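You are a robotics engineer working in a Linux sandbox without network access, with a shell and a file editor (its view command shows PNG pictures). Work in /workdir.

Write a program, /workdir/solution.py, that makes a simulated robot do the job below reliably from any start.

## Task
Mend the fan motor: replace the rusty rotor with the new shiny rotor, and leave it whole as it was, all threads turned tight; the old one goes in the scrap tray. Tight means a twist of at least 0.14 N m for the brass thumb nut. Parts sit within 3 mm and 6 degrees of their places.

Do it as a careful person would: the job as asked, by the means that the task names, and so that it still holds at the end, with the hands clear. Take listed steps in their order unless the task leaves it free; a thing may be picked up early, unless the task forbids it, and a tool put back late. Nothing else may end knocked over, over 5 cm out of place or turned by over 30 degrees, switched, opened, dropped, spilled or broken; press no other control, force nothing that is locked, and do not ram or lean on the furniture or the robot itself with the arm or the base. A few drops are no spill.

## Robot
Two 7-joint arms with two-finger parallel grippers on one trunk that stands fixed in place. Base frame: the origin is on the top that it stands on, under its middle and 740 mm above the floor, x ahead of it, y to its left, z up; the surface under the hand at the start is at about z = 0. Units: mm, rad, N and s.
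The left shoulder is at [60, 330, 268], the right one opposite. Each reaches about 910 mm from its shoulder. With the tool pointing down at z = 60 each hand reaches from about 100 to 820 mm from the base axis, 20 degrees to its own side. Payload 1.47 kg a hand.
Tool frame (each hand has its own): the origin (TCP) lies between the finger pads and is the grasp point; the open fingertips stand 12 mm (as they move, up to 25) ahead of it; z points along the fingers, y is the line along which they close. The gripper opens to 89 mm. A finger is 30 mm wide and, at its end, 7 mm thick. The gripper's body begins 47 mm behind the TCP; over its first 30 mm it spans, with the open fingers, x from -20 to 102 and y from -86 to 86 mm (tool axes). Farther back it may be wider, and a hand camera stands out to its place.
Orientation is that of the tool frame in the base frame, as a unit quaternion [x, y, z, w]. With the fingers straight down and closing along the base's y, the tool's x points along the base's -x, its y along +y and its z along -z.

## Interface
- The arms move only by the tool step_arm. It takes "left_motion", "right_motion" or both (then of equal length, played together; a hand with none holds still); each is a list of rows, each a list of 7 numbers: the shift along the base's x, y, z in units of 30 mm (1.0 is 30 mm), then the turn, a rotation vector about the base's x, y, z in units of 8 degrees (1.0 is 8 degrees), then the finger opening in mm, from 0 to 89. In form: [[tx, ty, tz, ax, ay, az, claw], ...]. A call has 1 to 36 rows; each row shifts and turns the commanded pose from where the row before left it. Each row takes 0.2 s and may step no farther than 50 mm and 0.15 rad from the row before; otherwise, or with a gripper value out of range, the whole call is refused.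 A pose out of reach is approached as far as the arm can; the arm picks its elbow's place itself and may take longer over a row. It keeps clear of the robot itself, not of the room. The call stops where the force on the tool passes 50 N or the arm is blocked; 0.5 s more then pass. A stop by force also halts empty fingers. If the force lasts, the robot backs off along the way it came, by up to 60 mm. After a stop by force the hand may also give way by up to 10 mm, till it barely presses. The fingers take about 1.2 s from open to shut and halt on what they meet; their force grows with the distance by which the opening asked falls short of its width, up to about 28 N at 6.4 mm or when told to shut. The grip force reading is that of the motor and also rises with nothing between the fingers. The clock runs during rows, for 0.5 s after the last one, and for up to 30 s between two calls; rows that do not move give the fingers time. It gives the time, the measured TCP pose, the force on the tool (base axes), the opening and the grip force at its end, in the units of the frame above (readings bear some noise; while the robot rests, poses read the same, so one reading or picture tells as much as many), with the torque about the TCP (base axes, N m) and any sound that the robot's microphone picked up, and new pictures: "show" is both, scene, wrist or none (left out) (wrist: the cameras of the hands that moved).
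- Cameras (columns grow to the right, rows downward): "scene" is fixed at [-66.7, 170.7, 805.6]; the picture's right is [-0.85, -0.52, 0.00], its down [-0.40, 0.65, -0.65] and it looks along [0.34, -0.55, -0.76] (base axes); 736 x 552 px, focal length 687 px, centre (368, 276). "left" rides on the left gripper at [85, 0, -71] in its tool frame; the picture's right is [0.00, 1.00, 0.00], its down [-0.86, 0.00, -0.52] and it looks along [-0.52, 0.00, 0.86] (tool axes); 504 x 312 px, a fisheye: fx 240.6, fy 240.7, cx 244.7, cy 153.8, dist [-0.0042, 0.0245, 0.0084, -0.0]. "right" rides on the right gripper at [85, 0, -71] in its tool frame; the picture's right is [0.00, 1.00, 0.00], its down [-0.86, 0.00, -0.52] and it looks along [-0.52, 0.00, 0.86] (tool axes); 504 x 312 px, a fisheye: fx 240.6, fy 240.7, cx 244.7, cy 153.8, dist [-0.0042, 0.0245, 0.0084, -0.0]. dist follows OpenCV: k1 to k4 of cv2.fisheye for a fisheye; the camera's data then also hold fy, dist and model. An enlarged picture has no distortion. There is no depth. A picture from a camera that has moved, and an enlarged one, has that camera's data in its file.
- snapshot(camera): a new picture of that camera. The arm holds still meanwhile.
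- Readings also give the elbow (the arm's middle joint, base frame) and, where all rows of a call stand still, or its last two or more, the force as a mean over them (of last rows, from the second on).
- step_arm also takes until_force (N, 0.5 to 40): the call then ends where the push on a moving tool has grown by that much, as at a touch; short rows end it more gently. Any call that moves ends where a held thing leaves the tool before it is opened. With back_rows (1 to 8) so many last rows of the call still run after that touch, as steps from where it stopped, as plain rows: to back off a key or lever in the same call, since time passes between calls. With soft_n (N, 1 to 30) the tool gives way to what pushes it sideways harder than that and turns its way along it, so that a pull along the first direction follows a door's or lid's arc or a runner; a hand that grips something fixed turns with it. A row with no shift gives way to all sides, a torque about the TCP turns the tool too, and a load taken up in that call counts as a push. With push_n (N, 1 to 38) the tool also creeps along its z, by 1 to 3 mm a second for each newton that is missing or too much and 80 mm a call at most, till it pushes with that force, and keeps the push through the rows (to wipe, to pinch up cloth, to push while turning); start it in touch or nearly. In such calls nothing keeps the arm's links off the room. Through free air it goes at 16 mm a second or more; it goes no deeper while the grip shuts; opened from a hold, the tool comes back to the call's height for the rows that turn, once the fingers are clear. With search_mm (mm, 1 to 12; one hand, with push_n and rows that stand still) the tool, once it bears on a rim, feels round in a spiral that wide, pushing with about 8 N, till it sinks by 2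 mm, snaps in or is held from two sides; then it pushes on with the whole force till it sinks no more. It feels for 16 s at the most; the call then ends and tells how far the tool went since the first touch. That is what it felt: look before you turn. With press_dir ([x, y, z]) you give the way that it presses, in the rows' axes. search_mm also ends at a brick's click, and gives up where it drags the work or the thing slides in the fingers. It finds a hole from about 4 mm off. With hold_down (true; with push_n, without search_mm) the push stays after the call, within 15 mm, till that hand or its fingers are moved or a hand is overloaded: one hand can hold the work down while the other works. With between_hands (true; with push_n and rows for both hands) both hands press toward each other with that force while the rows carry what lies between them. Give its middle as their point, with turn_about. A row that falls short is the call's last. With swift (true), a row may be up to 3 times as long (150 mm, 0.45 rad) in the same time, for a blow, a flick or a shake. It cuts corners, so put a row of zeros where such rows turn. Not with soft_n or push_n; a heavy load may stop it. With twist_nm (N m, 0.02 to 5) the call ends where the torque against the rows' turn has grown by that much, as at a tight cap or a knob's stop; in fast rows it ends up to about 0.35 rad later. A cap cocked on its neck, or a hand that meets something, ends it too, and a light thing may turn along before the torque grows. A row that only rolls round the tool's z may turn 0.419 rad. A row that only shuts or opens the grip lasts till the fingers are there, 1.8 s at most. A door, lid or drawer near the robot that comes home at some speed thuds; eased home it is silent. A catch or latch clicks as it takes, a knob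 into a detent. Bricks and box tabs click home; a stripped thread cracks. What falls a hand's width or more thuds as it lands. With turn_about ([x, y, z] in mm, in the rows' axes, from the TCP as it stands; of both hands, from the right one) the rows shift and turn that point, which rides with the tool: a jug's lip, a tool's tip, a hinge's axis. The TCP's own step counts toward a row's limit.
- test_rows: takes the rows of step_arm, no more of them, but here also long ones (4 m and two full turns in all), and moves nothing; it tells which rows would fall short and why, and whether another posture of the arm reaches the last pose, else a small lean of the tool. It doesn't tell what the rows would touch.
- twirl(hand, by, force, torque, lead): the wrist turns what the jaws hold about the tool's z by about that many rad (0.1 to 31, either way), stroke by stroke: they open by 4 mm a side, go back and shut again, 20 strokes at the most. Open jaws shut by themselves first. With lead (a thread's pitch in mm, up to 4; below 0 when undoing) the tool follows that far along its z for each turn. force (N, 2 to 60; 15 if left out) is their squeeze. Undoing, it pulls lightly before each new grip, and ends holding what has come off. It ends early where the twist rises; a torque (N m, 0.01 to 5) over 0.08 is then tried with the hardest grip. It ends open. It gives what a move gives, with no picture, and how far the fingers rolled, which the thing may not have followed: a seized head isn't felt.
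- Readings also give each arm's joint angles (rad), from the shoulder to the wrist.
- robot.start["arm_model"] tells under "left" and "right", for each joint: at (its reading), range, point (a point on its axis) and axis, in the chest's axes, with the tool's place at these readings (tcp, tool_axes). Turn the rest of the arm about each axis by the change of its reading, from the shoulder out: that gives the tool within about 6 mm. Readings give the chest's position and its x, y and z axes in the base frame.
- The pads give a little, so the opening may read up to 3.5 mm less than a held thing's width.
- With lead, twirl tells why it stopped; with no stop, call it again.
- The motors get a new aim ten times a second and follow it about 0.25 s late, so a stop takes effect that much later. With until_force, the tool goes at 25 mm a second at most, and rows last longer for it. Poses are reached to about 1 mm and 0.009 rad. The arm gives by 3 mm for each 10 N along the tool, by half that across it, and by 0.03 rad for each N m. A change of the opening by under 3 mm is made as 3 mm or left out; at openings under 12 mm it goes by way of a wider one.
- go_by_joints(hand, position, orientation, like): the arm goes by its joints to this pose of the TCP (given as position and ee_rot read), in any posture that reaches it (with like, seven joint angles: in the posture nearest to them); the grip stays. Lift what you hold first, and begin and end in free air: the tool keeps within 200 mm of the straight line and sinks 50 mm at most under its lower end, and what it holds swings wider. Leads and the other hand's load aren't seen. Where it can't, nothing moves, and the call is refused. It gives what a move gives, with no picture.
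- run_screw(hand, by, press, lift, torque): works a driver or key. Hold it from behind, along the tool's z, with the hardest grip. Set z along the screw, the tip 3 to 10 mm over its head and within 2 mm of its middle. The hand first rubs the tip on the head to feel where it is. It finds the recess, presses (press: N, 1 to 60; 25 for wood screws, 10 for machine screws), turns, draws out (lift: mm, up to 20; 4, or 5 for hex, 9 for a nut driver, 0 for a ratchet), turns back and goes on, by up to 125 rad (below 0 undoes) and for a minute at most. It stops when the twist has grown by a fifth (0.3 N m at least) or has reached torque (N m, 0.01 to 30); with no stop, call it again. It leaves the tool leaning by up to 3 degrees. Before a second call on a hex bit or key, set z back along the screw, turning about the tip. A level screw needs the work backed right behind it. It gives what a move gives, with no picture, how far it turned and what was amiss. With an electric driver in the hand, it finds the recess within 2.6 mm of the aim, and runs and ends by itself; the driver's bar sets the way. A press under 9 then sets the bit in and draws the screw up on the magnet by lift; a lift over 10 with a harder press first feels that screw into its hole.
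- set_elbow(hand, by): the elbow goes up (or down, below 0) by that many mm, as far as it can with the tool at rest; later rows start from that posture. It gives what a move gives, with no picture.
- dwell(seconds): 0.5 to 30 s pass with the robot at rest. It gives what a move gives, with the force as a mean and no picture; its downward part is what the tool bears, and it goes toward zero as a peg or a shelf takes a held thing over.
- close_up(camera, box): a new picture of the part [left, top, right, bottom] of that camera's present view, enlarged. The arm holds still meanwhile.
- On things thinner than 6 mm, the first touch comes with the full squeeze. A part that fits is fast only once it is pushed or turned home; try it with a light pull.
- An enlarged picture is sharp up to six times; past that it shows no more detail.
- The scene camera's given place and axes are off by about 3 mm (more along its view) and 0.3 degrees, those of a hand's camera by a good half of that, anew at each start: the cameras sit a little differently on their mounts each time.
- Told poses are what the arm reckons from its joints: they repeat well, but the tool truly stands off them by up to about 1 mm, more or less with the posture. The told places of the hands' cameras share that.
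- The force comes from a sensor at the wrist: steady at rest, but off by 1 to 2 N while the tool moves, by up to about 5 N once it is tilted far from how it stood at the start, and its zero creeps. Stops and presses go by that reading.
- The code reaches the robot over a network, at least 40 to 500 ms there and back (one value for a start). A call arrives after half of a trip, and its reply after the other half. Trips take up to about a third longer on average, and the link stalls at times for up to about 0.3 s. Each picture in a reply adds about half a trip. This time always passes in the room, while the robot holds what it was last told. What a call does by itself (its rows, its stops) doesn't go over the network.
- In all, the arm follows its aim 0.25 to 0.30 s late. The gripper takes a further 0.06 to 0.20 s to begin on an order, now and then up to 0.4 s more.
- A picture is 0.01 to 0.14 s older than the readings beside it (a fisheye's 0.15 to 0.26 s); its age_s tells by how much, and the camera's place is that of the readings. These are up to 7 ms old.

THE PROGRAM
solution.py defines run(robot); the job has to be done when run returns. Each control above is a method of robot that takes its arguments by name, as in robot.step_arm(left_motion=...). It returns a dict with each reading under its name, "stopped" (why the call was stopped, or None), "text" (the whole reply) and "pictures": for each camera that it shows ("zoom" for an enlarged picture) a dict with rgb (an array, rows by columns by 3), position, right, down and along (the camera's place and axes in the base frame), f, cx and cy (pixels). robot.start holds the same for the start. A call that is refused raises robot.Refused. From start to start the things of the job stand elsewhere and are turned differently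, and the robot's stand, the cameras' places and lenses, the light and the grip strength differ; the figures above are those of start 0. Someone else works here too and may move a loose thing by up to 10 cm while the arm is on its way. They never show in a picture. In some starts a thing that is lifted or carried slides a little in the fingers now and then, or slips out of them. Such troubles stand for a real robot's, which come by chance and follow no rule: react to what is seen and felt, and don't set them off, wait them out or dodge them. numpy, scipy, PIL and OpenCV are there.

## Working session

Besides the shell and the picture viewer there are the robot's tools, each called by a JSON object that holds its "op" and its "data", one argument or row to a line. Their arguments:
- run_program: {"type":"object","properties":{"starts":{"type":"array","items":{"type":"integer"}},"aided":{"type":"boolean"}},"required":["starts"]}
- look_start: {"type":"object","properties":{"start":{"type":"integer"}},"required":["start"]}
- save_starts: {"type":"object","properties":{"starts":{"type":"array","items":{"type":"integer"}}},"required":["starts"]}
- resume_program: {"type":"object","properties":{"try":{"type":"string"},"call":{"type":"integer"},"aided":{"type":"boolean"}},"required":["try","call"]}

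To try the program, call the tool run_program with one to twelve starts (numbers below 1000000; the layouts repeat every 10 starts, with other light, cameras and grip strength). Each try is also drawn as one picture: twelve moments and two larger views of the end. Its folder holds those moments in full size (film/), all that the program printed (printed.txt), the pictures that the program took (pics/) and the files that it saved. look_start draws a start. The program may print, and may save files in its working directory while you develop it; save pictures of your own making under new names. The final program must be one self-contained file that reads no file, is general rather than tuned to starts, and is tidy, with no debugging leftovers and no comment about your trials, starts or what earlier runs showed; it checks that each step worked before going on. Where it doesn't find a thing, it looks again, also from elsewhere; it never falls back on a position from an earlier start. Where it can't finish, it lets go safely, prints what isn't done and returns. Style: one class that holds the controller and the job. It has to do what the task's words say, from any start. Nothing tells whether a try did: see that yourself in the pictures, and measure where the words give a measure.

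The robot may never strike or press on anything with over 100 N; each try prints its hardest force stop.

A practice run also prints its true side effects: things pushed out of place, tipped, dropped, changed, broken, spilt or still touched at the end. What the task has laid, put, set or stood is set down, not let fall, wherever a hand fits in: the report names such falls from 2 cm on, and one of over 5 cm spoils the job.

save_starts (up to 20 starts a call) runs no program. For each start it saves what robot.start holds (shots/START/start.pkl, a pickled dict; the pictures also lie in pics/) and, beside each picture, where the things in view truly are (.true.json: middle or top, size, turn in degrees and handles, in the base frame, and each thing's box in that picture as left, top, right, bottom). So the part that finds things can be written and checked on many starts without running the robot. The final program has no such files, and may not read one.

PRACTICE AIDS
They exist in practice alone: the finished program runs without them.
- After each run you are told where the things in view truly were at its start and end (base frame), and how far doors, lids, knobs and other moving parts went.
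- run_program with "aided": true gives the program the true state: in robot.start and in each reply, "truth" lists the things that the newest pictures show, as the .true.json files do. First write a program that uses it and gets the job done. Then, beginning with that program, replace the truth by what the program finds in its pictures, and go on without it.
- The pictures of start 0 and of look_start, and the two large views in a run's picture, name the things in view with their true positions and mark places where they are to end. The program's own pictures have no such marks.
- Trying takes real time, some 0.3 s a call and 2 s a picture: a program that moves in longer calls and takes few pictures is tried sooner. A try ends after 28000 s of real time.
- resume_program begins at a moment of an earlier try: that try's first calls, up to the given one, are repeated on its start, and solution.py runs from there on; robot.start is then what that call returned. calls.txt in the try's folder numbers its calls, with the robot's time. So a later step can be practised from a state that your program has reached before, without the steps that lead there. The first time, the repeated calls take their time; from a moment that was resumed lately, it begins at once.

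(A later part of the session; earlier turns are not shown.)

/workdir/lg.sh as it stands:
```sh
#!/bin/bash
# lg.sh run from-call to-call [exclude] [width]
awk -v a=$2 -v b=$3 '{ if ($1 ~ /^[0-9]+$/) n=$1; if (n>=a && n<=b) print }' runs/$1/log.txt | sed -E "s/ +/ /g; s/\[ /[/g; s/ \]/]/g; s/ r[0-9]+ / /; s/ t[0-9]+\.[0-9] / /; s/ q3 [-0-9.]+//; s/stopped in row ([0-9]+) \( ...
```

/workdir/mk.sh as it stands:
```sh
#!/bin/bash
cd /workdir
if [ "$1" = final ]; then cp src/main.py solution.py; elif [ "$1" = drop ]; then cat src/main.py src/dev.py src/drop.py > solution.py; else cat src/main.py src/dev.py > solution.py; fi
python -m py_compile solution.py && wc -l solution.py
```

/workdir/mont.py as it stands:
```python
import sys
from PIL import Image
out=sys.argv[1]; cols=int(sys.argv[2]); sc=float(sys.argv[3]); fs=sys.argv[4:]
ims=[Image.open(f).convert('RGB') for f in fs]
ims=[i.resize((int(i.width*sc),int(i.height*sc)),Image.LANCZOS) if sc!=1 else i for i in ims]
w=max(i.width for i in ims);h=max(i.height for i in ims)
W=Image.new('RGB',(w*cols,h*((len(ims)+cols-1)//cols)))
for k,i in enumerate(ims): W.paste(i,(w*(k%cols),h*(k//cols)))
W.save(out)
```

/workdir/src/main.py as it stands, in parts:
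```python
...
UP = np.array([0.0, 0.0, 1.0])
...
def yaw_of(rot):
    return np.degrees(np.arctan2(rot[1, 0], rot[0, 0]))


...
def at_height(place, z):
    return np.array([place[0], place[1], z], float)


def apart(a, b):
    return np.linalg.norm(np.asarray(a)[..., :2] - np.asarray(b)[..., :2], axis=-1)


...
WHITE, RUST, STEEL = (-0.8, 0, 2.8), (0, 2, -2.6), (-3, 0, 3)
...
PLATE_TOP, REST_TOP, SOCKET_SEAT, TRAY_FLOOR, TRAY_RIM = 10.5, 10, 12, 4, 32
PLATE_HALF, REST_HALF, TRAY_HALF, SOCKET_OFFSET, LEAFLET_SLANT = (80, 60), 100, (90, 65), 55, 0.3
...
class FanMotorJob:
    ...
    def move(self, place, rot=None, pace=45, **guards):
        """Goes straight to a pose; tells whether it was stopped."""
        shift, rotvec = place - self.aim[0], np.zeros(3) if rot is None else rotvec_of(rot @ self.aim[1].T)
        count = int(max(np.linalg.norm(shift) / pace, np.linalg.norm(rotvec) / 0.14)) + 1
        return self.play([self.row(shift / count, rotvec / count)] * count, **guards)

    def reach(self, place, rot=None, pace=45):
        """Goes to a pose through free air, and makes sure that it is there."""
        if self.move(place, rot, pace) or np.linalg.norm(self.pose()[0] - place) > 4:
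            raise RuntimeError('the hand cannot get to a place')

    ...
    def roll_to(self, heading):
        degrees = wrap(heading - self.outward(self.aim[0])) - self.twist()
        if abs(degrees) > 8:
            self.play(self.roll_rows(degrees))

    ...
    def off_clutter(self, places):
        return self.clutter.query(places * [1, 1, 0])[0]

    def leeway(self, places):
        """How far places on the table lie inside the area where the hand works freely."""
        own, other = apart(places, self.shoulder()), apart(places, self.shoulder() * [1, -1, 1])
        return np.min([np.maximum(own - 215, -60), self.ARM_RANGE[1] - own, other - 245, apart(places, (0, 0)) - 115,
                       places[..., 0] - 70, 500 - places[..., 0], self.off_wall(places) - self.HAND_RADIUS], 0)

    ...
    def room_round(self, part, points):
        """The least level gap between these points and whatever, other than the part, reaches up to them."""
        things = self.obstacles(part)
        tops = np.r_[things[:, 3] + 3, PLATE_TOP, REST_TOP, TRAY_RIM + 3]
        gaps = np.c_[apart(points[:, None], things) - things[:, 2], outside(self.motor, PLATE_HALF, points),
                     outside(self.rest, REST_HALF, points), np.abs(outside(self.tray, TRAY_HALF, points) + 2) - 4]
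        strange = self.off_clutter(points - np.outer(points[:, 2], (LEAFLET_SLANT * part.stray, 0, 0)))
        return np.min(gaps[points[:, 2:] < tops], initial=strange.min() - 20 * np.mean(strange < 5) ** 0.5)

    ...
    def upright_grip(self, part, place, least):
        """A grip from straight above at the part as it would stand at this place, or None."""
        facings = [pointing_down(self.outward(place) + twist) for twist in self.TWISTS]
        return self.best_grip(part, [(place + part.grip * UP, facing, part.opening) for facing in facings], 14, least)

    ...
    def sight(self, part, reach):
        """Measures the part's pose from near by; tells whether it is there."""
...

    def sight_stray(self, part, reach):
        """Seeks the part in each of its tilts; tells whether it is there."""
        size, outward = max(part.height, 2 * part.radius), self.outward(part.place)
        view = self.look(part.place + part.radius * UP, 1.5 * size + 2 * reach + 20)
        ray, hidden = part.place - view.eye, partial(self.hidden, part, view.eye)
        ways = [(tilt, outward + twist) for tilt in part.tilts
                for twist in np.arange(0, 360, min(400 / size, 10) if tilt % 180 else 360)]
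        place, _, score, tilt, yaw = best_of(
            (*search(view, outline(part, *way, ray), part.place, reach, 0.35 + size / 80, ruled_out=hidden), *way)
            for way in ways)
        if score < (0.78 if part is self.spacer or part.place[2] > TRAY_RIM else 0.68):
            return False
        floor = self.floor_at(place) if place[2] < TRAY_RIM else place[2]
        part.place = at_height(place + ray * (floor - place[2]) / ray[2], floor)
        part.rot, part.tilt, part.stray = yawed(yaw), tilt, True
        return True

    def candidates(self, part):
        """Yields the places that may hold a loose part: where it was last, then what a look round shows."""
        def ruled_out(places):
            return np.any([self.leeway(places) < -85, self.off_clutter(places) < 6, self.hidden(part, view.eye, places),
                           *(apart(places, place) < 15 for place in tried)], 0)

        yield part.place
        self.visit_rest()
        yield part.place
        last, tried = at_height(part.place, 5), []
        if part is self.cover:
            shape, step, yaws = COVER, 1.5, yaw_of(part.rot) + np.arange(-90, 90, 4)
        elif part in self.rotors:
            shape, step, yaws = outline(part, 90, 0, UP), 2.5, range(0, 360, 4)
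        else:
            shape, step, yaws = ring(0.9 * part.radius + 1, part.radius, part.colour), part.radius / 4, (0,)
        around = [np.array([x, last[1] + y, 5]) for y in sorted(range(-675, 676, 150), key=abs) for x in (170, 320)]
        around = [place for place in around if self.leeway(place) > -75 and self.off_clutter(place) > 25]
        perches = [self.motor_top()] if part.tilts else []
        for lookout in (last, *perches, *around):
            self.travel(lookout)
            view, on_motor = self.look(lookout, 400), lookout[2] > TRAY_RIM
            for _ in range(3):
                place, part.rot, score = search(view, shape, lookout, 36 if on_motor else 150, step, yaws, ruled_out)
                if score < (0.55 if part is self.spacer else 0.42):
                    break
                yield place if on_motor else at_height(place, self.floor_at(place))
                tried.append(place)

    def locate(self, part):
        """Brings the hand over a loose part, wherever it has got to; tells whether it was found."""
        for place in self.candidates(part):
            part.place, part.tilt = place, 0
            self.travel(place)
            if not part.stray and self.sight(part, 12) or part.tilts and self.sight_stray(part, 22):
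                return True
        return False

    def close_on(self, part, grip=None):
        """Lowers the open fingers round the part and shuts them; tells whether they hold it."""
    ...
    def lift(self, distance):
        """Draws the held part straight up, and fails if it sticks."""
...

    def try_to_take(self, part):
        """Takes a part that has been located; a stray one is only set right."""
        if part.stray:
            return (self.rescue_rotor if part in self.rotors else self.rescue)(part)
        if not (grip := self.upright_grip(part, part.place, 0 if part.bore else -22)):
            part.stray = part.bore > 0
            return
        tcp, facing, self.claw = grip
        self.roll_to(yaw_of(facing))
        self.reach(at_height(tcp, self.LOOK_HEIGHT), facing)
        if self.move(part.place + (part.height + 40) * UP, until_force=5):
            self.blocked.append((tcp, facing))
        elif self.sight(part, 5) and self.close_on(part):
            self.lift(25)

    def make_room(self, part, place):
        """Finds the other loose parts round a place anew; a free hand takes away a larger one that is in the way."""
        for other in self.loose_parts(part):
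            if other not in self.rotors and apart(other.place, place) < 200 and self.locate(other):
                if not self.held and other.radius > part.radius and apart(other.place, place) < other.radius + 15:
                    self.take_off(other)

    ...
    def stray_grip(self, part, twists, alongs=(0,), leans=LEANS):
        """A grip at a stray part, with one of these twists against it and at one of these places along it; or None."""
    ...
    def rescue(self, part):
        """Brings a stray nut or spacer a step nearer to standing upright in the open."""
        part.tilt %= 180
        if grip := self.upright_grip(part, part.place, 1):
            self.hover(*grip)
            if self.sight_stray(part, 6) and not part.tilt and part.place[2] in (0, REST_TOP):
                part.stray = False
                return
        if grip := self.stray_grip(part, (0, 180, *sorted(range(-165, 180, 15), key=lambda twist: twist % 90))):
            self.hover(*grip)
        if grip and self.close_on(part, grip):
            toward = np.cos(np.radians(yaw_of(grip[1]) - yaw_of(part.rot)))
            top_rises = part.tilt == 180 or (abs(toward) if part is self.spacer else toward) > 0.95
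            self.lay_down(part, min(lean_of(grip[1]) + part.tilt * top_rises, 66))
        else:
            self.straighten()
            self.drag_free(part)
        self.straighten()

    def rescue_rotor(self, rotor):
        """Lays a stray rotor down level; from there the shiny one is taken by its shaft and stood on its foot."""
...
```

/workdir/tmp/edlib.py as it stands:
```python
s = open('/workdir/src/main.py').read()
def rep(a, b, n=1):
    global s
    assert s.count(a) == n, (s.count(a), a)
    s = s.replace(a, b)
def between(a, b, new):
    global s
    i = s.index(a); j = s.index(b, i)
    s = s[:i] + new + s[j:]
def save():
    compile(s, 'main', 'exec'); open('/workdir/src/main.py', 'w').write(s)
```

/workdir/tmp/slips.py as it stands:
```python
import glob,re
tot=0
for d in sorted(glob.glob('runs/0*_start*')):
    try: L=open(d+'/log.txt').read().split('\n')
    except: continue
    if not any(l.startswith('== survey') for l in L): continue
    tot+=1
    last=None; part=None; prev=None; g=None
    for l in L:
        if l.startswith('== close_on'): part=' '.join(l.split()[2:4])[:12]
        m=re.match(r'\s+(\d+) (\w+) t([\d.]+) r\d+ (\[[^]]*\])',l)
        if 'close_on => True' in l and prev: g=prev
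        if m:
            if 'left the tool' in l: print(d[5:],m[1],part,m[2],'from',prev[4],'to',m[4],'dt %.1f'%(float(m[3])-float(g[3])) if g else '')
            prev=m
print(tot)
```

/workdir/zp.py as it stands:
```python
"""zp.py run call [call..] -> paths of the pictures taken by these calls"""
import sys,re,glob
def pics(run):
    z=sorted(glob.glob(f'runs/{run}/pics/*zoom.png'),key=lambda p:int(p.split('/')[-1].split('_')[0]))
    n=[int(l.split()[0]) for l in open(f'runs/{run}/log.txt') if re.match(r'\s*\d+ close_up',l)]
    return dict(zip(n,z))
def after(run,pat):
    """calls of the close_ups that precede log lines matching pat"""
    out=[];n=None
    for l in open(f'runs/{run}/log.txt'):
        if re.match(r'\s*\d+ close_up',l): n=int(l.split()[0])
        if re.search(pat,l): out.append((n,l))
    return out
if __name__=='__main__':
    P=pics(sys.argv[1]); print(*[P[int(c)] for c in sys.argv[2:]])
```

```bash
cd /workdir/tmp && cat > e85.py <<'E'
from edlib import *
rep("(LEAFLET_SLANT * part.stray, 0, 0)", "(LEAFLET_SLANT, 0, 0)")
rep('''    def sight_stray(self, part, reach):
        """Seeks the part in each of its tilts; tells whether it is there."""
''','''    def sight_stray(self, part, reach, least):
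        """Seeks the part in each of its tilts; tells whether it is there. The motor can pass for a pale part."""
''')
rep("        if score < (0.78 if part is self.spacer or part.place[2] > TRAY_RIM else 0.68):\n",
    "        if score < least + 0.14 * (part.colour in (WHITE, STEEL) and apart(place, self.motor[0]) < 60):\n")
rep("self.sight_stray(part, 22)", "self.sight_stray(part, 22, 0.68)")
rep('''        around = [np.array([x, last[1] + y, 5]) for y in sorted(range(-675, 676, 150), key=abs) for x in (170, 320)]
        around = [place for place in around if self.leeway(place) > -75 and self.off_clutter(place) > 25]
''','''        around = np.array([(x, self.motor[0][1] + y, 5) for y in range(-600, 601, 150) for x in (170, 320)])
        around = around[(self.leeway(around) > -75) & (self.off_clutter(around) > 25)]
''')
rep("for lookout in (last, *perches, *around):", "for lookout in (last, *perches, *sorted(around, key=partial(apart, last))):")
between('    def try_to_take(', '    def make_room(', '''    def try_to_take(self, part):
        """Takes a part that has been located; one that has toppled or is hemmed in is only set right."""
        if part.stray and part in self.rotors:
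            return self.rescue_rotor(part)
        part.tilt %= 180    # which way up it stands shows only from near by
        if grip := self.upright_grip(part, part.place, 0 if part.bore else -22):
            tcp, facing, self.claw = grip
            self.roll_to(yaw_of(facing))
            self.reach(at_height(tcp, self.LOOK_HEIGHT), facing)
            if self.move(part.place + (part.height + 40 + 15 * part.stray) * UP, until_force=5):
                return self.blocked.append((tcp, facing))
            if part.stray and self.sight_stray(part, 6, 0.6):
                part.stray = part.tilt > 0 or part.place[2] not in (0, REST_TOP)
        if part.stray or part.bore and not grip:
            self.rescue(part)
        elif grip and self.sight(part, 5) and self.close_on(part):
            self.lift(25)

''')
between('''        part.tilt %= 180
        if grip := self.upright_grip(part, part.place, 1):''', "        if grip := self.stray_grip(part, (0, 180, *sorted", "        part.stray = True\n")
save()
E
python e85.py && cd .. && awk 'length>120' src/main.py; ./mk.sh dev && cp src/main.py src/main_v9.py
```

```text
1474 solution.py
```

{"op": "run_program", "data": {
  "starts": [160,161,162,163,164,165,166,167,168,169,170,171],
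  "aided": true
}}

```text
start 160: the program ran to its end; ended at 661 s after 370 calls; force stops 0; side effects: none; picture: runs/044_start160/film.png
truly, at the start (base frame, mm): fan motor body middle [207.0, -288.0, 63.0], turned -92.0 degrees; shiny rotor middle [272.0, -86.0, 75.0], turned -88.0 degrees; motor end cover middle [207.0, -288.0, 111.0], turned -92.0 degrees; brass thumb nut middle [209.0, -241.0, 122.0], turned -92.0 degrees; brass thumb nut middle [206.0, -336.0, 122.0], turned -92.0 degrees; rusty rotor middle [207.0, -288.0, 103.0], turned -92.0 degrees; scrap tray top [231.0, -563.0, 4.0], turned -109.0 degrees; motor parts rest middle [215.0, -34.0, 15.0], turned -88.0 degrees; scrap tray middle [231.0, -563.0, 16.0], turned -109.0 degrees; fan motor leaflet middle [473.0, -287.0, 133.0], turned -84.0 degrees; blue work t-shirt middle [464.0, 145.0, 43.0], its own corners (two of the hem, then the upper outer ends) [[587.0, 86.0, 2.0], [471.0, 148.0, 1.0], [486.0, 278.0, 1.0], [481.0, 35.0, 1.0]], the middle of its top edge [345.0, 170.0, 4.0], 14% lying open
truly, at the end (base frame, mm): fan motor body middle [208.0, -288.0, 63.0], turned -93.0 degrees; shiny rotor middle [208.0, -288.0, 103.0], turned -121.0 degrees; motor end cover middle [208.0, -288.0, 111.0], turned -93.0 degrees; brass thumb nut middle [210.0, -240.0, 123.0], turned -172.0 degrees; brass thumb nut middle [205.0, -336.0, 123.0], turned -173.0 degrees; rusty rotor middle [236.0, -551.0, 26.0], turned 161.0 degrees; scrap tray top [231.0, -563.0, 4.0], turned -109.0 degrees; fan motor leaflet middle [473.0, -287.0, 133.0], turned -84.0 degrees; motor parts rest middle [215.0, -34.0, 15.0], turned -88.0 degrees; scrap tray middle [231.0, -563.0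, 16.0], turned -109.0 degrees; blue work t-shirt middle [464.0, 145.0, 43.0], its own corners (two of the hem, then the upper outer ends) [[587.0, 86.0, 2.0], [471.0, 148.0, 1.0], [486.0, 278.0, 1.0], [481.0, 35.0, 1.0]], the middle of its top edge [345.0, 170.0, 4.0], 14% lying open
calls 370 t 661.3 real 1405

start 161: the program ran to its end; ended at 688 s after 384 calls; force stops 0; side effects: none; picture: runs/044_start161/film.png
truly, at the start (base frame, mm): fan motor body middle [190.0, -61.0, 63.0], turned -91.0 degrees; shiny rotor middle [203.0, 101.0, 75.0], turned -85.0 degrees; motor end cover middle [190.0, -61.0, 111.0], turned -91.0 degrees; brass thumb nut middle [191.0, -13.0, 122.0], turned -91.0 degrees; brass thumb nut middle [188.0, -109.0, 122.0], turned -91.0 degrees; rusty rotor middle [190.0, -61.0, 103.0], turned -91.0 degrees; scrap tray top [250.0, -376.0, 4.0], turned -84.0 degrees; fan motor leaflet middle [422.0, -18.0, 133.0], turned -80.0 degrees; scrap tray middle [250.0, -376.0, 16.0], turned -84.0 degrees; motor parts rest middle [143.0, 151.0, 15.0], turned -85.0 degrees
truly, at the end (base frame, mm): fan motor body middle [190.0, -61.0, 63.0], turned -91.0 degrees; shiny rotor middle [190.0, -61.0, 103.0], turned -63.0 degrees; motor end cover middle [190.0, -60.0, 111.0], turned -92.0 degrees; brass thumb nut middle [191.0, -13.0, 123.0], turned -166.0 degrees; brass thumb nut middle [189.0, -109.0, 123.0], turned 64.0 degrees; rusty rotor middle [251.0, -362.0, 26.0], turned -172.0 degrees; scrap tray top [250.0, -376.0, 4.0], turned -84.0 degrees; fan motor leaflet middle [422.0, -18.0, 133.0], turned -80.0 degrees; motor parts rest middle [143.0, 151.0, 15.0], turned -85.0 degrees; blue work t-shirt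 middle [436.0, 358.0, 43.0], its own corners (two of the hem, then the upper outer ends) [[560.0, 302.0, 2.0], [442.0, 360.0, 1.0], [454.0, 491.0, 1.0], [456.0, 248.0, 1.0]], the middle of its top edge [316.0, 379.0, 4.0], 14% lying open
the second nut slipped out of the fingers
calls 384 t 688.1 real 1407

start 162: the program ran to its end; ended at 824 s after 420 calls; force stops 0; side effects: none; picture: runs/044_start162/film.png
truly, at the start (base frame, mm): fan motor body middle [261.0, -281.0, 63.0], turned -86.0 degrees; shiny rotor middle [268.0, -54.0, 75.0], turned -76.0 degrees; motor end cover middle [261.0, -281.0, 111.0], turned -86.0 degrees; brass thumb nut middle [258.0, -234.0, 122.0], turned -86.0 degrees; brass thumb nut middle [265.0, -329.0, 122.0], turned -86.0 degrees; rusty rotor middle [261.0, -281.0, 103.0], turned -86.0 degrees; scrap tray top [269.0, -518.0, 4.0], turned -81.0 degrees; fan motor leaflet middle [465.0, -229.0, 133.0], turned -82.0 degrees; blue work t-shirt middle [457.0, 137.0, 43.0], its own corners (two of the hem, then the upper outer ends) [[582.0, 83.0, 2.0], [463.0, 140.0, 1.0], [474.0, 271.0, 1.0], [478.0, 27.0, 1.0]], the middle of its top edge [338.0, 157.0, 4.0], 14% lying open; scrap tray middle [269.0, -518.0, 16.0], turned -81.0 degrees; motor parts rest middle [201.0, -15.0, 15.0], turned -76.0 degrees
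truly, at the end (base frame, mm): fan motor body middle [262.0, -282.0, 63.0], turned -86.0 degrees; shiny rotor middle [261.0, -282.0, 103.0], turned -115.0 degrees; motor end cover middle [262.0, -282.0, 111.0], turned -86.0 degrees; brass thumb nut middle [258.0, -234.0, 123.0], turned 173.0 degrees; brass thumb nut middle [265.0, -330.0, 123.0], turned 177.0 degrees; rusty rotor middle [266.0, -505.0, 26.0], turned -170.0 degrees; scrap tray top [269.0, -518.0, 4.0], turned -81.0 degrees; fan motor leaflet middle [465.0, -229.0, 133.0], turned -82.0 degrees; motor parts rest middle [201.0, -15.0, 15.0], turned -76.0 degrees; scrap tray middle [269.0, -518.0, 16.0], turned -81.0 degrees; blue work t-shirt middle [457.0, 137.0, 43.0], its own corners (two of the hem, then the upper outer ends) [[582.0, 83.0, 2.0], [463.0, 140.0, 1.0], [474.0, 271.0, 1.0], [478.0, 27.0, 1.0]], the middle of its top edge [338.0, 157.0, 4.0], 14% lying open
the second nut slipped out of the fingers
the cover slipped out of the fingers
calls 420 t 824.0 real 1615

start 163: the program ran to its end; ended at 517 s after 268 calls; force stops 0; side effects: none; picture: runs/044_start163/film.png
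truly, at the start (base frame, mm): fan motor body middle [185.0, -146.0, 63.0], turned -70.0 degrees; shiny rotor middle [251.0, 100.0, 75.0], turned -87.0 degrees; motor end cover middle [185.0, -146.0, 111.0], turned -70.0 degrees; brass thumb nut middle [168.0, -101.0, 122.0], turned -70.0 degrees; brass thumb nut middle [201.0, -191.0, 122.0], turned -70.0 degrees; rusty rotor middle [185.0, -146.0, 103.0], turned -70.0 degrees; scrap tray top [192.0, -399.0, 4.0], turned -89.0 degrees; fan motor leaflet middle [430.0, -140.0, 133.0], turned -96.0 degrees; scrap tray middle [192.0, -399.0, 16.0], turned -89.0 degrees; blue work t-shirt middle [481.0, 287.0, 43.0], its own corners (two of the hem, then the upper outer ends) [[596.0, 214.0, 2.0], [487.0, 289.0, 1.0], [518.0, 417.0, 1.0], [485.0, 175.0, 1.0]], the middle of its top edge [366.0, 325.0, 4.0], 14% lying open; motor parts rest middle [192.0, 152.0, 15.0], turned -87.0 degrees
truly, at the end (base frame, mm): fan motor body middle [184.0, -147.0, 63.0], turned -69.0 degrees; shiny rotor middle [251.0, 100.0, 75.0], turned -87.0 degrees; nylon spacer middle [241.0, -10.0, 8.0], turned -109.0 degrees; motor end cover middle [380.0, -450.0, 21.0], turned -146.0 degrees; brass thumb nut middle [320.0, -529.0, 8.0], turned 128.0 degrees; brass thumb nut middle [251.0, -540.0, 8.0], turned 125.0 degrees; rusty rotor middle [293.0, -325.0, 22.0], turned -157.0 degrees; scrap tray top [191.0, -408.0, 4.0], turned -92.0 degrees; scrap tray middle [191.0, -408.0, 16.0], turned -92.0 degrees; fan motor leaflet middle [432.0, -139.0, 133.0], turned -95.0 degrees; blue work t-shirt middle [481.0, 287.0, 43.0], its own corners (two of the hem, then the upper outer ends) [[596.0, 214.0, 2.0], [487.0, 289.0, 1.0], [518.0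, 417.0, 1.0], [485.0, 175.0, 1.0]], the middle of its top edge [366.0, 325.0, 4.0], 14% lying open
the rusty rotor slipped out of the fingers
Stopped: the rusty rotor does not get into the tray. Not done: scrap the rusty rotor, fit the shiny rotor, fit the spacer, fit the cover, screw on the second nut, screw on the first nut
calls 268 t 516.6 real 930

start 164: the program ran to its end; ended at 728 s after 389 calls; force stops 0; side effects: none; picture: runs/044_start164/film.png
truly, at the start (base frame, mm): fan motor body middle [219.0, 93.0, 63.0], turned -84.0 degrees; shiny rotor middle [286.0, 328.0, 75.0], turned -94.0 degrees; motor end cover middle [219.0, 93.0, 111.0], turned -84.0 degrees; brass thumb nut middle [214.0, 141.0, 122.0], turned -84.0 degrees; brass thumb nut middle [225.0, 45.0, 122.0], turned -84.0 degrees; rusty rotor middle [219.0, 93.0, 103.0], turned -84.0 degrees; scrap tray top [186.0, -169.0, 4.0], turned -93.0 degrees; fan motor leaflet middle [451.0, 85.0, 133.0], turned -94.0 degrees; scrap tray middle [186.0, -169.0, 16.0], turned -93.0 degrees; motor parts rest middle [235.0, 387.0, 15.0], turned -94.0 degrees
truly, at the end (base frame, mm): fan motor body middle [219.0, 94.0, 63.0], turned -84.0 degrees; shiny rotor middle [220.0, 94.0, 103.0], turned -151.0 degrees; motor end cover middle [220.0, 93.0, 111.0], turned -84.0 degrees; brass thumb nut middle [215.0, 141.0, 123.0], turned -163.0 degrees; brass thumb nut middle [224.0, 46.0, 123.0], turned -173.0 degrees; rusty rotor middle [186.0, -155.0, 26.0], turned 176.0 degrees; scrap tray top [186.0, -169.0, 4.0], turned -93.0 degrees; fan motor leaflet middle [451.0, 85.0, 133.0], turned -94.0 degrees; motor parts rest middle [235.0, 387.0, 15.0], turned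 -94.0 degrees; scrap tray middle [186.0, -169.0, 16.0], turned -93.0 degrees
calls 386 t 728.2 real 1457

start 165: the program ran to its end; ended at 701 s after 367 calls; force stops 0; side effects: none; picture: runs/044_start165/film.png
truly, at the start (base frame, mm): fan motor body middle [210.0, -261.0, 63.0], turned -92.0 degrees; shiny rotor middle [257.0, -70.0, 75.0], turned -70.0 degrees; motor end cover middle [210.0, -261.0, 111.0], turned -92.0 degrees; brass thumb nut middle [212.0, -213.0, 122.0], turned -92.0 degrees; brass thumb nut middle [209.0, -309.0, 122.0], turned -92.0 degrees; rusty rotor middle [210.0, -261.0, 103.0], turned -92.0 degrees; scrap tray top [253.0, -564.0, 4.0], turned -86.0 degrees; scrap tray middle [253.0, -564.0, 16.0], turned -86.0 degrees; fan motor leaflet middle [485.0, -229.0, 133.0], turned -87.0 degrees; motor parts rest middle [186.0, -37.0, 15.0], turned -70.0 degrees; blue work t-shirt middle [443.0, 166.0, 43.0], its own corners (two of the hem, then the upper outer ends) [[568.0, 113.0, 2.0], [449.0, 169.0, 1.0], [458.0, 300.0, 1.0], [466.0, 56.0, 1.0]], the middle of its top edge [323.0, 185.0, 4.0], 14% lying open
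truly, at the end (base frame, mm): fan motor body middle [210.0, -261.0, 63.0], turned -92.0 degrees; shiny rotor middle [210.0, -261.0, 103.0], turned -99.0 degrees; motor end cover middle [211.0, -261.0, 111.0], turned -92.0 degrees; brass thumb nut middle [212.0, -213.0, 123.0], turned 27.0 degrees; brass thumb nut middle [209.0, -309.0, 123.0], turned -174.0 degrees; rusty rotor middle [253.0, -549.0, 26.0], turned -175.0 degrees; scrap tray top [253.0, -564.0, 4.0], turned -86.0 degrees; motor parts rest middle [186.0, -37.0, 15.0], turned -70.0 degrees; fan motor leaflet middle [485.0, -229.0, 133.0], turned -87.0 degrees; blue work t-shirt middle [443.0, 166.0, 43.0], its own corners (two of the hem, then the upper outer ends) [[568.0, 113.0, 2.0], [449.0, 169.0, 1.0], [458.0, 300.0, 1.0], [466.0, 56.0, 1.0]], the middle of its top edge [323.0, 185.0, 4.0], 14% lying open; scrap tray middle [253.0, -564.0, 16.0], turned -86.0 degrees
calls 367 t 700.5 real 1435

start 166: the program ran to its end; ended at 765 s after 376 calls; force stops 0; side effects: none; picture: runs/044_start166/film.png
truly, at the start (base frame, mm): fan motor body middle [252.0, -264.0, 63.0], turned -78.0 degrees; shiny rotor middle [240.0, -85.0, 75.0], turned -90.0 degrees; motor end cover middle [252.0, -264.0, 111.0], turned -78.0 degrees; brass thumb nut middle [242.0, -217.0, 122.0], turned -78.0 degrees; brass thumb nut middle [262.0, -311.0, 122.0], turned -78.0 degrees; rusty rotor middle [252.0, -264.0, 103.0], turned -78.0 degrees; scrap tray top [281.0, -554.0, 4.0], turned -91.0 degrees; blue work t-shirt middle [462.0, 152.0, 43.0], its own corners (two of the hem, then the upper outer ends) [[586.0, 96.0, 2.0], [468.0, 155.0, 1.0], [480.0, 285.0, 1.0], [482.0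, 42.0, 1.0]], the middle of its top edge [343.0, 174.0, 4.0], 14% lying open; fan motor leaflet middle [456.0, -293.0, 133.0], turned -88.0 degrees; scrap tray middle [281.0, -554.0, 16.0], turned -91.0 degrees; motor parts rest middle [185.0, -30.0, 15.0], turned -90.0 degrees
truly, at the end (base frame, mm): fan motor body middle [252.0, -264.0, 63.0], turned -78.0 degrees; shiny rotor middle [252.0, -264.0, 103.0], turned -125.0 degrees; motor end cover middle [252.0, -264.0, 111.0], turned -79.0 degrees; brass thumb nut middle [242.0, -217.0, 123.0], turned -153.0 degrees; brass thumb nut middle [262.0, -311.0, 123.0], turned -171.0 degrees; rusty rotor middle [282.0, -540.0, 26.0], turned 178.0 degrees; scrap tray top [281.0, -554.0, 4.0], turned -91.0 degrees; fan motor leaflet middle [456.0, -293.0, 133.0], turned -88.0 degrees; motor parts rest middle [185.0, -30.0, 15.0], turned -90.0 degrees; blue work t-shirt middle [462.0, 152.0, 43.0], its own corners (two of the hem, then the upper outer ends) [[586.0, 96.0, 2.0], [468.0, 155.0, 1.0], [480.0, 285.0, 1.0], [482.0, 42.0, 1.0]], the middle of its top edge [343.0, 174.0, 4.0], 14% lying open; scrap tray middle [281.0, -554.0, 16.0], turned -91.0 degrees
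calls 376 t 764.6 real 1555

start 167: the program ran to its end; ended at 706 s after 368 calls; force stops 0; side effects: none; picture: runs/044_start167/film.png
truly, at the start (base frame, mm): fan motor body middle [205.0, -322.0, 63.0], turned -78.0 degrees; shiny rotor middle [229.0, -110.0, 75.0], turned -87.0 degrees; motor end cover middle [205.0, -322.0, 111.0], turned -78.0 degrees; brass thumb nut middle [194.0, -275.0, 122.0], turned -78.0 degrees; brass thumb nut middle [215.0, -368.0, 122.0], turned -78.0 degrees; rusty rotor middle [205.0, -322.0, 103.0], turned -78.0 degrees; scrap tray top [202.0, -551.0, 4.0], turned -66.0 degrees; blue work t-shirt middle [473.0, 119.0, 43.0], its own corners (two of the hem, then the upper outer ends) [[592.0, 53.0, 2.0], [479.0, 121.0, 1.0], [501.0, 250.0, 1.0], [484.0, 7.0, 1.0]], the middle of its top edge [355.0, 150.0, 4.0], 14% lying open; fan motor leaflet middle [470.0, -298.0, 133.0], turned -73.0 degrees; motor parts rest middle [171.0, -57.0, 15.0], turned -87.0 degrees; scrap tray middle [202.0, -551.0, 16.0], turned -66.0 degrees
truly, at the end (base frame, mm): fan motor body middle [205.0, -322.0, 63.0], turned -78.0 degrees; shiny rotor middle [205.0, -321.0, 103.0], turned -136.0 degrees; motor end cover middle [205.0, -322.0, 111.0], turned -77.0 degrees; brass thumb nut middle [194.0, -275.0, 123.0], turned -152.0 degrees; brass thumb nut middle [215.0, -369.0, 123.0], turned -165.0 degrees; rusty rotor middle [207.0, -563.0, 26.0], turned -156.0 degrees; scrap tray top [202.0, -551.0, 4.0], turned -66.0 degrees; fan motor leaflet middle [470.0, -298.0, 133.0], turned -73.0 degrees; motor parts rest middle [171.0, -57.0, 15.0], turned -87.0 degrees; scrap tray middle [202.0, -551.0,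 16.0], turned -66.0 degrees; blue work t-shirt middle [473.0, 119.0, 43.0], its own corners (two of the hem, then the upper outer ends) [[592.0, 53.0, 2.0], [479.0, 121.0, 1.0], [501.0, 250.0, 1.0], [484.0, 7.0, 1.0]], the middle of its top edge [355.0, 150.0, 4.0], 14% lying open
calls 368 t 705.5 real 1429

start 168: the program ran to its end; ended at 1007 s after 485 calls; force stops 0; side effects: none; picture: runs/044_start168/film.png
truly, at the start (base frame, mm): fan motor body middle [232.0, -304.0, 63.0], turned -104.0 degrees; shiny rotor middle [263.0, -70.0, 75.0], turned -77.0 degrees; motor end cover middle [232.0, -304.0, 111.0], turned -104.0 degrees; brass thumb nut middle [243.0, -257.0, 122.0], turned -104.0 degrees; brass thumb nut middle [220.0, -350.0, 122.0], turned -104.0 degrees; rusty rotor middle [232.0, -304.0, 103.0], turned -104.0 degrees; scrap tray top [231.0, -517.0, 4.0], turned -87.0 degrees; fan motor leaflet middle [470.0, -291.0, 133.0], turned -81.0 degrees; blue work t-shirt middle [458.0, 139.0, 43.0], its own corners (two of the hem, then the upper outer ends) [[583.0, 84.0, 2.0], [464.0, 141.0, 1.0], [475.0, 272.0, 1.0], [480.0, 29.0, 1.0]], the middle of its top edge [338.0, 158.0, 4.0], 14% lying open; scrap tray middle [231.0, -517.0, 16.0], turned -87.0 degrees; motor parts rest middle [197.0, -28.0, 15.0], turned -77.0 degrees
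truly, at the end (base frame, mm): fan motor body middle [231.0, -304.0, 63.0], turned -103.0 degrees; shiny rotor middle [232.0, -304.0, 103.0], turned -119.0 degrees; motor end cover middle [232.0, -304.0, 111.0], turned -103.0 degrees; brass thumb nut middle [243.0, -257.0, 123.0], turned -178.0 degrees; brass thumb nut middle [220.0, -350.0, 123.0], turned 140.0 degrees; rusty rotor middle [230.0, -505.0, 26.0], turned -177.0 degrees; scrap tray top [231.0, -517.0, 4.0], turned -87.0 degrees; fan motor leaflet middle [470.0, -291.0, 133.0], turned -81.0 degrees; motor parts rest middle [197.0, -28.0, 15.0], turned -77.0 degrees; scrap tray middle [231.0, -517.0, 16.0], turned -87.0 degrees; blue work t-shirt middle [458.0, 139.0, 43.0], its own corners (two of the hem, then the upper outer ends) [[583.0, 84.0, 2.0], [464.0, 141.0, 1.0], [475.0, 272.0, 1.0], [480.0, 29.0, 1.0]], the middle of its top edge [338.0, 158.0, 4.0], 14% lying open
the cover slipped out of the fingers
the second nut slipped out of the fingers
calls 485 t 1007.2 real 1919

start 169: the program ran to its end; ended at 842 s after 453 calls; force stops 0; side effects: none; picture: runs/044_start169/film.png
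truly, at the start (base frame, mm): fan motor body middle [226.0, 43.0, 63.0], turned -112.0 degrees; shiny rotor middle [277.0, 247.0, 75.0], turned -92.0 degrees; motor end cover middle [226.0, 43.0, 111.0], turned -112.0 degrees; brass thumb nut middle [245.0, 88.0, 122.0], turned -112.0 degrees; brass thumb nut middle [208.0, -1.0, 122.0], turned -112.0 degrees; rusty rotor middle [226.0, 43.0, 103.0], turned -112.0 degrees; scrap tray top [169.0, -186.0, 4.0], turned -90.0 degrees; fan motor leaflet middle [459.0, 43.0, 133.0], turned -99.0 degrees; motor parts rest middle [224.0, 305.0, 15.0], turned -92.0 degrees
truly, at the end (base frame, mm): fan motor body middle [226.0, 44.0, 63.0], turned -113.0 degrees; shiny rotor middle [226.0, 44.0, 103.0], turned -115.0 degrees; motor end cover middle [226.0, 44.0, 111.0], turned -112.0 degrees; brass thumb nut middle [244.0, 88.0, 123.0], turned 166.0 degrees; brass thumb nut middle [207.0, -1.0, 123.0], turned 23.0 degrees; rusty rotor middle [169.0, -172.0, 26.0], turned 180.0 degrees; scrap tray top [169.0, -186.0, 4.0], turned -90.0 degrees; fan motor leaflet middle [459.0, 43.0, 133.0], turned -99.0 degrees; motor parts rest middle [224.0, 305.0, 15.0], turned -92.0 degrees; scrap tray middle [169.0, -186.0, 16.0], turned -90.0 degrees
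calls 448 t 841.5 real 1638

start 170: the program ran to its end; ended at 773 s after 371 calls; force stops 0; side effects: none; picture: runs/044_start170/film.png
truly, at the start (base frame, mm): fan motor body middle [207.0, -288.0, 63.0], turned -92.0 degrees; shiny rotor middle [272.0, -86.0, 75.0], turned -88.0 degrees; motor end cover middle [207.0, -288.0, 111.0], turned -92.0 degrees; brass thumb nut middle [209.0, -241.0, 122.0], turned -92.0 degrees; brass thumb nut middle [206.0, -336.0, 122.0], turned -92.0 degrees; rusty rotor middle [207.0, -288.0, 103.0], turned -92.0 degrees; scrap tray top [231.0, -563.0, 4.0], turned -109.0 degrees; scrap tray middle [231.0, -563.0, 16.0], turned -109.0 degrees; blue work t-shirt middle [464.0, 145.0, 43.0], its own corners (two of the hem, then the upper outer ends) [[587.0, 86.0, 2.0], [471.0, 148.0, 1.0], [486.0, 278.0, 1.0], [481.0, 35.0, 1.0]], the middle of its top edge [345.0, 170.0, 4.0], 14% lying open; fan motor leaflet middle [473.0, -287.0, 133.0], turned -84.0 degrees; motor parts rest middle [215.0, -34.0, 15.0], turned -88.0 degrees
truly, at the end (base frame, mm): fan motor body middle [207.0, -289.0, 63.0], turned -93.0 degrees; shiny rotor middle [207.0, -289.0, 103.0], turned -121.0 degrees; motor end cover middle [207.0, -289.0, 111.0], turned -93.0 degrees; brass thumb nut middle [209.0, -241.0, 123.0], turned -177.0 degrees; brass thumb nut middle [204.0, -337.0, 123.0], turned -179.0 degrees; rusty rotor middle [236.0, -549.0, 26.0], turned 161.0 degrees; scrap tray top [231.0, -563.0, 4.0], turned -109.0 degrees; fan motor leaflet middle [473.0, -287.0, 133.0], turned -84.0 degrees; motor parts rest middle [215.0, -34.0, 15.0], turned -88.0 degrees; scrap tray middle [231.0, -563.0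, 16.0], turned -109.0 degrees; blue work t-shirt middle [464.0, 145.0, 43.0], its own corners (two of the hem, then the upper outer ends) [[587.0, 86.0, 2.0], [471.0, 148.0, 1.0], [486.0, 278.0, 1.0], [481.0, 35.0, 1.0]], the middle of its top edge [345.0, 170.0, 4.0], 14% lying open
calls 371 t 773.3 real 1535

start 171: the program ran to its end; ended at 807 s after 400 calls; force stops 0; side effects: none; picture: runs/044_start171/film.png
truly, at the start (base frame, mm): fan motor body middle [189.0, -61.0, 63.0], turned -91.0 degrees; shiny rotor middle [203.0, 101.0, 75.0], turned -85.0 degrees; motor end cover middle [189.0, -61.0, 111.0], turned -91.0 degrees; brass thumb nut middle [191.0, -13.0, 122.0], turned -91.0 degrees; brass thumb nut middle [188.0, -109.0, 122.0], turned -91.0 degrees; rusty rotor middle [189.0, -61.0, 103.0], turned -91.0 degrees; scrap tray top [250.0, -376.0, 4.0], turned -84.0 degrees; fan motor leaflet middle [422.0, -18.0, 133.0], turned -80.0 degrees; scrap tray middle [250.0, -376.0, 16.0], turned -84.0 degrees
truly, at the end (base frame, mm): fan motor body middle [190.0, -61.0, 63.0], turned -91.0 degrees; shiny rotor middle [190.0, -61.0, 103.0], turned -63.0 degrees; motor end cover middle [190.0, -61.0, 111.0], turned -91.0 degrees; brass thumb nut middle [191.0, -13.0, 123.0], turned -143.0 degrees; brass thumb nut middle [189.0, -109.0, 123.0], turned 130.0 degrees; rusty rotor middle [251.0, -365.0, 26.0], turned -173.0 degrees; scrap tray top [250.0, -376.0, 4.0], turned -84.0 degrees; fan motor leaflet middle [422.0, -18.0, 133.0], turned -80.0 degrees; motor parts rest middle [143.0, 151.0, 15.0], turned -85.0 degrees; blue work t-shirt middle [436.0, 358.0, 43.0], its own corners (two of the hem, then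 the upper outer ends) [[560.0, 302.0, 2.0], [442.0, 360.0, 1.0], [454.0, 491.0, 1.0], [456.0, 247.0, 1.0]], the middle of its top edge [316.0, 379.0, 4.0], 14% lying open
calls 400 t 806.5 real 1549
```

```bash
cd /workdir; for s in 161 162 163 164 168 169 171; do ./ev.sh 044_start$s | cut -c1-420; done; python tmp/slips.py | grep ^044; python tmp/rs.py 044_start163 140 270 | cut -c1-250
```

```text
044_start161 97:SLIP  | 97:HOLD second nut [0.3, 0.3, 16.9] t0
044_start162 102:heard: thud | 102:SLIP  | 250:SLIP  | 256:sight-(cover 12) | 266:sight-(cover 12) | 293:spiral | 296:sight-(cover 6) | 324:spiral | 347:HOLD second nut [0.8, 0.1, -2.6] t0
044_start163 2:short | 160:heard: thud | 160:SLIP  | 165:sight-(rusty rotor 12) | 166:sight_stray-() | 174:sight-(rusty rotor 12) | 175:sight_stray-() | 181:sight-(rusty rotor 12) | 190:short | 203:short | 229:short | 267:shows_in_tray-()
044_start164 1:short | 25:REFUSED | 95:HOLD second nut [2.3, 0.3, -0.8] t0 | 158:REFUSED | 170:REFUSED | 251:spiral | 254:sight-(cover 6) | 285:spiral
044_start168 112:SLIP  | 112:HOLD cover [1.3, 0.1, 25.7] t0 | 264:SLIP  | 270:sight_stray-() | 280:sight_stray-() | 300:HOLD second nut [0.6, -0.7, -0.8] t180 | 335:spiral | 340:spiral | 343:insert-(second nut [) | 353:spiral | 358:spiral | 361:insert-(second nut [) | 392:spiral
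044_start169 1:short | 3:short | 11:REFUSED | 25:REFUSED | 26:REFUSED | 101:HOLD second nut [0.1, -0.3, 2.8] t0 | 160:REFUSED | 172:REFUSED | 270:sight-(second nut 5) | 274:sight-(second nut 12) | 275:sight_stray-() | 281:sight-(second nut 12) | 282:sight_stray-() | 301:HOLD second nut [-0.0, 0.4, 2.9] t0 | 305:insert-(second nut [207.08) | 309:insert-(second nut [207.04) | 314:HOLD second nut [-0.1, -0.7, 2.9] t0 | 
044_start171 275:spiral | 323:sight-(first nut 5) | 327:sight-(first nut 12) | 328:sight_stray-() | 338:sight-(first nut 12) | 339:sight_stray-() | 364:spiral
044_start161 97 second nut step5 from [ 188.5 -108.9  150.3] to [ 188.4 -109.4  164.4] dt 62.0
044_start162 102 second nut step6 from [ 410.2 -640.5  280.1] to [ 410.6 -640.1   75.8] dt 76.9
044_start162 250 cover step6 from [ 320.6 -699.1   80.7] to [ 320.9 -698.9  213.2] dt 3.6
044_start163 160 rusty rotor go_b from [ 183.8 -147.4  280. ] to [ 238.7 -298.   284. ] dt 6.3
044_start168 112 cover step2 from [ 231.5 -303.7  146. ] to [ 230.6 -304.1  172.7] dt 2.4
044_start168 264 second nut step7 from [ 159.9 -712.6   54.4] to [ 159.3 -712.1  182.9] dt 3.6
ugrip([240 -10 31] yaw15/tilt0 28) touch@30 Tspac(241,-10,8,-109,0) close+ Troto(308,-318,22,-156,90) 
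160:recover 
162:locate 166:stray-[259 -307 0]0.47 175:stray-[217 -317 0]0.47 182:stray+[297 -297 0]0.88 t90 y294 
183:drag_free touch@66 Troto(309,-318,22,-156,90) 
192:locate 195:stray+[303 -304 0]0.85 t80 y296 
196:drag_free touch@67 Troto(310,-318,22,-156,90) Tmoto(432,-139,133,-96,0) 
205:locate 208:stray+[299 -297 0]0.86 t90 y294 
209:drag_free touch@66 Troto(310,-318,22,-157,90) 
218:locate 221:stray+[301 -297 0]0.87 t80 y296 
222:drag_free touch@67 Tmoto(432,-139,133,-95,0) Troto(301,-321,22,-157,90) 
231:locate 234:stray+[293 -301 0]0.78 t80 y296 
235:drag_free touch@67 
244:locate 247:stray+[293 -301 0]0.81 t80 y295 
248:drag_free touch@67 Troto(293,-325,22,-157,90)
```

```bash
cd /workdir && python tmp/rs.py 044_start168 264 400 | cut -c1-330; grep "T brass" runs/044_start168/log.txt | tail -1; ./lg.sh 044_start168 326 345 "search|best|fit" 200; python zp.py 044_start163 182 195 | xargs python mont.py tmp/m.png 2 1; ./lg.sh 044_start163 182 204 "search|best|fit" 330
```

```text
touch@182 
264:recover 
267:locate 270:stray-[180 -705 0]0.08 280:stray-[180 -705 0]0.08 286:stray+[202 -723 0]0.93 t0 y-71 ugrip([202 -723 28] yaw-70/tilt0 32) 291:stray+[201 -722 0]0.93 t180 y-70 sgrip([203 -729 27] yaw-70/tilt0 32) close+ 
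299:lay_down 66 Tthum(203,-723,33,29,180) touch@27 Tthum(163,-710,13,109,114) Tthum(144,-712,8,83,0) 
311:locate 314:stray+[143 -711 0]0.95 t0 y-75 ugrip([143 -711 28] yaw-77/tilt0 32) 319:stray+[143 -711 0]0.91 t0 y-78 sight+ close+ Tthum(144,-713,33,83,0) sight+ touch@149 touch@149 touch@149 touch@149 touch@149 sight+ touch@149 touch@149 touch@149 touch@149 touch@149 ugrip([160 -710 28] yaw-75/tilt0 32) touch@29 Tthum(160,-710
369:locate sight+ ugrip([160 -710 28] yaw-75/tilt0 32) sight+ Tthum(161,-711,8,89,0) close+ Tthum(161,-711,33,89,0) sight+ touch@149 Tmoto(231,-304,63,-103,0) touch@149 touch@149 sight+
        T brass thumb nut (243,-257,123,-178,0) (220,-350,123,140,0)
 326 go_b [193.8 -516.5 280.1] yaw-54.4/tilt0.2 F [0. -0.3 -0.4] T [0.06 0. 0.01] op 21.6 28.1 
 T nut (260,-661,8,117,0) (194,-516,260,106,0)
 327 go_b [231.1 -303.8 280.2] yaw8.6/tilt0.1 F [-0.1 -0.2 -0.4] T [0.04 -0.01 0.01] op 21.6 27.6 
 T nut (260,-661,8,117,0) (231,-304,260,169,0)
 T nut (260,-661,8,117,0) (231,-304,259,169,0)
 329 close_up [174, 11, 314, 151]
== insert second nut [220.33 -350.32 115.] (2.50 6.20)
== sight_in_hand
== sight second nut 6
 330 close_up [189, 159, 297, 267]
 -> sight => True
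 -> sight_in_hand => 0.32
 331 step1 [231.3 -303.9 279.8] yaw-7.2 F [-0.1 -0.3 -0.3] T [0.05 -0.02 0.01] op 21.6 27.5 
 T nut (260,-661,8,117,0) (231,-304,259,154,0)
 332 step2 [220.1 -350.4 274.6] yaw-7.1/tilt0.1 F [-0.1 -0.1 -0.3] T [0.02 -0.02 0.] op 21.6 28.1 
 T nut (260,-661,8,117,0) (220,-350,254,154,0)
 333 step3 [220.1 -350.3 167.3] yaw-7.0 F [-0.2 -0.4 -0.4] T [0.06 -0.02 0.01] op 21.2 27.9 
 T nut (260,-661,8,117,0) (220,-350,145,156,0)
 334 step7 [220.5 -350.4 149.5] yaw-7.1 F [0.2 -0.2 0.2] T [0.01 -0.01 0.] op 21.2 28.0 uf4 TOUCH7
 T fan motor body (231,-304,63,-104,0)
 T shiny rotor (231,-304,103,-119,0)
 T nut (260,-661,8,117,0) (220,-350,127,156,0)
 336 step1 [220.5 -350.4 149.4] yaw-7.1/tilt0.1 F [0. 0. 0.3] T [0.04 -0.01 0.] op 21.2 28.4 
 337 step2 [220.5 -350.4 149.4] yaw-7.1/tilt0.1 F [0.1 -0.1 0.3] T [0.01 -0.01 -0.01] op 21.2 27.7 uf4 TOUCH2
 338 step1 [220.7 -350.7 151.7] yaw-7.1/tilt0.2 F [0. -0.3 0.2] T [0.05 0.02 0.01] op 21.2 28.6 uf9 
 T nut (260,-661,8,117,0) (221,-350,129,156,0)
 339 step1 [220.4 -350.5 151.5] yaw-7.0/tilt0.1 F [0. -0.2 -0.4] T [0.04 0. 0.] op 21.2 27.5 uf6 
 T nut (260,-661,8,117,0) (220,-350,129,156,0)
 T nut (260,-661,8,117,0) (220,-350,127,156,0)
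 341 step1 [219.6 -350.3 149.4] yaw-7.0/tilt0.9 F [0.2 -0.3 0.2] T [0.02 -0.02 0.] op 21.2 27.3 
 342 step2 [220. -350.4 149.4] yaw-7.0/tilt0.9 F [-0.2 -0.2 0.2] T [0.04 -0.02 0.] op 21.2 27.8 uf4 TOUCH2
 343 step1 [219.7 -350.3 167.8] yaw-7.0/tilt0.9 F [-0.1 -0.2 -0.3] T [0.03 -0.03 0.01] op 21.2 28.1 uf9 
 T nut (260,-661,8,117,0) (220,-350,146,157,0)
 -> insert => False
== visit_motor
 344 step4 [219.2 -350.3 279.8] yaw-7.0/tilt0.9 F [0. -0.4 -0.5] T [0.07 -0.02 0.01] op 21.2 28.0 
 T nut (260,-661,8,117,0) (219,-350,258,157,0)
 345 go_b [231. -303.5 279.8] yaw8.7/tilt0.2 F [-0.3 -0.3 -0.5] T [0.04 -0.05 0.01] op 21.2 27.8 
 T nut (260,-661,8,117,0) (231,-303,258,172,1)
 T nut (260,-661,8,117,0) (231,-304,258,172,1)
 182 close_up [155, 0, 334, 178]
 -> sight_stray => True
 -> locate => True
== try_to_take rusty rotor
== rescue_rotor rusty rotor
== stray_grip rusty rotor (0 180) (0 50 70) ((0 -7) (-25 5) (0 7))
 183 step1 [301.4 -303.3 280.1] yaw6.8/tilt0.1 F [-0.4 0.1 0.] T [-0.01 -0.06 0.] op 26.0 0.0 
== drag_free rusty rotor
 184 test every row is in reach
== hover [285.49 -298.9 69.4] yaw-82.1 0
 185 go_b [285.3 -298.8 280.] yaw7.9/tilt0.2 F [0.2 0.1 0.] T [-0.02 0.01 0.] op 26.0 0.1 
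 186 step4 [285.5 -298.9 279.8] yaw-82.5/tilt0.2 F [-0.1 0.1 -0.1] T [-0.01 -0.03 0.] op 0.0 22.6 
 187 step1 [285.4 -299. 279.8] yaw-82.1/tilt0.2 F [-0.1 0.3 0.3] T [-0.03 -0.03 0.] op 0.0 22.4 
 188 step4 [285. -299.4 114.9] yaw-82.1/tilt0.2 F [0.1 0.1 0.5] T [0. 0. 0.] op 0.0 22.9 uf8 
 189 step13 [285.3 -299.2 66.8] yaw-82.1/tilt0.2 F [-0.3 0.1 0.2] T [-0.02 -0.07 0.] op 0.0 23.1 uf2 TOUCH13
 T rusty rotor (309,-318,22,-156,90)
 T fan motor leaflet (431,-139,133,-96,0)
 190 step8 [257.8 -303. 59.4] yaw-82.1/tilt0.2 F [0. 0.2 0.] T [-0.02 -0.01 0.] op 0.0 22.4 {'push_n': 3} right hand out of reach, approached as far as the arm can: row 7 (row 7: the arm would meet the robot's body; short by 3.0 mm and 0.0 rad)
 191 step7 [258. -302.9 280.2] yaw-82.3/tilt0.4 F [0.2 0.3 0.2] T [-0.03 0.01 -0.01] op 0.0 22.2 
 192 step1 [258. -302.6 279.8] yaw-82.1/tilt0.2 F [-0.2 0.4 0.1] T [-0.05 -0.04 0.] op 0.0 22.3 
== locate rusty rotor
 193 go_b [297.9 -297.2 280.] yaw7.9/tilt0.3 F [-0.2 0.4 0.1] T [-0.05 -0.04 0.01] op 0.0 22.5 
== sight_stray rusty rotor 22 0.68
 195 close_up [157, 0, 335, 178]
 -> sight_stray => True
 -> locate => True
== try_to_take rusty rotor
== rescue_rotor rusty rotor
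== stray_grip rusty rotor (0 180) (0 50 70) ((0 -7) (-25 5) (0 7))
 196 step1 [297.8 -297.1 280.3] yaw7.7/tilt0.4 F [-0.3 0.4 -0.1] T [-0.06 -0.05 0.] op 0.0 22.9 
== drag_free rusty rotor
 197 test every row is in reach
== hover [291.18 -306.14 69.4] yaw-84.1 0
 198 go_b [291.6 -306.6 280.3] yaw6.1/tilt0.2 F [-0.4 0. 0.] T [0. -0.07 0.] op 0.0 22.5 
 199 step4 [291.3 -306.2 279.8] yaw-84.4 F [-0.2 0.5 0.3] T [-0.06 -0.05 0.] op 0.0 22.3 
 200 step1 [291.2 -306.3 279.7] yaw-84.2 F [-0.3 0.4 0.4] T [-0.05 -0.06 0.] op 0.0 22.8 
 201 step4 [290.4 -305.7 113.7] yaw-84.2 F [-0.2 0.1 0.] T [-0.02 -0.05 0.01] op 0.0 22.7 uf8 
 202 step13 [291.2 -305.8 67.8] yaw-84.3/tilt0.1 F [0.2 -0.1 0.7] T [0.01 -0.05 -0.01] op 0.0 22.2 uf2 TOUCH13
 T rusty rotor (310,-318,22,-156,90)
 T fan motor leaflet (432,-139,133,-96,0)
 203 step7 [256.8 -308.9 59.9] yaw-84.3/tilt0.2 F [-0.1 0.2 0.1] T [-0.02 -0.02 0.01] op 0.0 22.8 {'push_n': 3} right hand out of reach, approached as far as the arm can: row 7 (row 7: the arm would meet the robot's body; short by 1.0 mm and 0.0 rad)
 204 step7 [256.1 -309.2 279.8] yaw-84.3/tilt0.2 F [0. 0.1 0.3] T [0. -0.01 -0.01] op 0.0 22.1 
```

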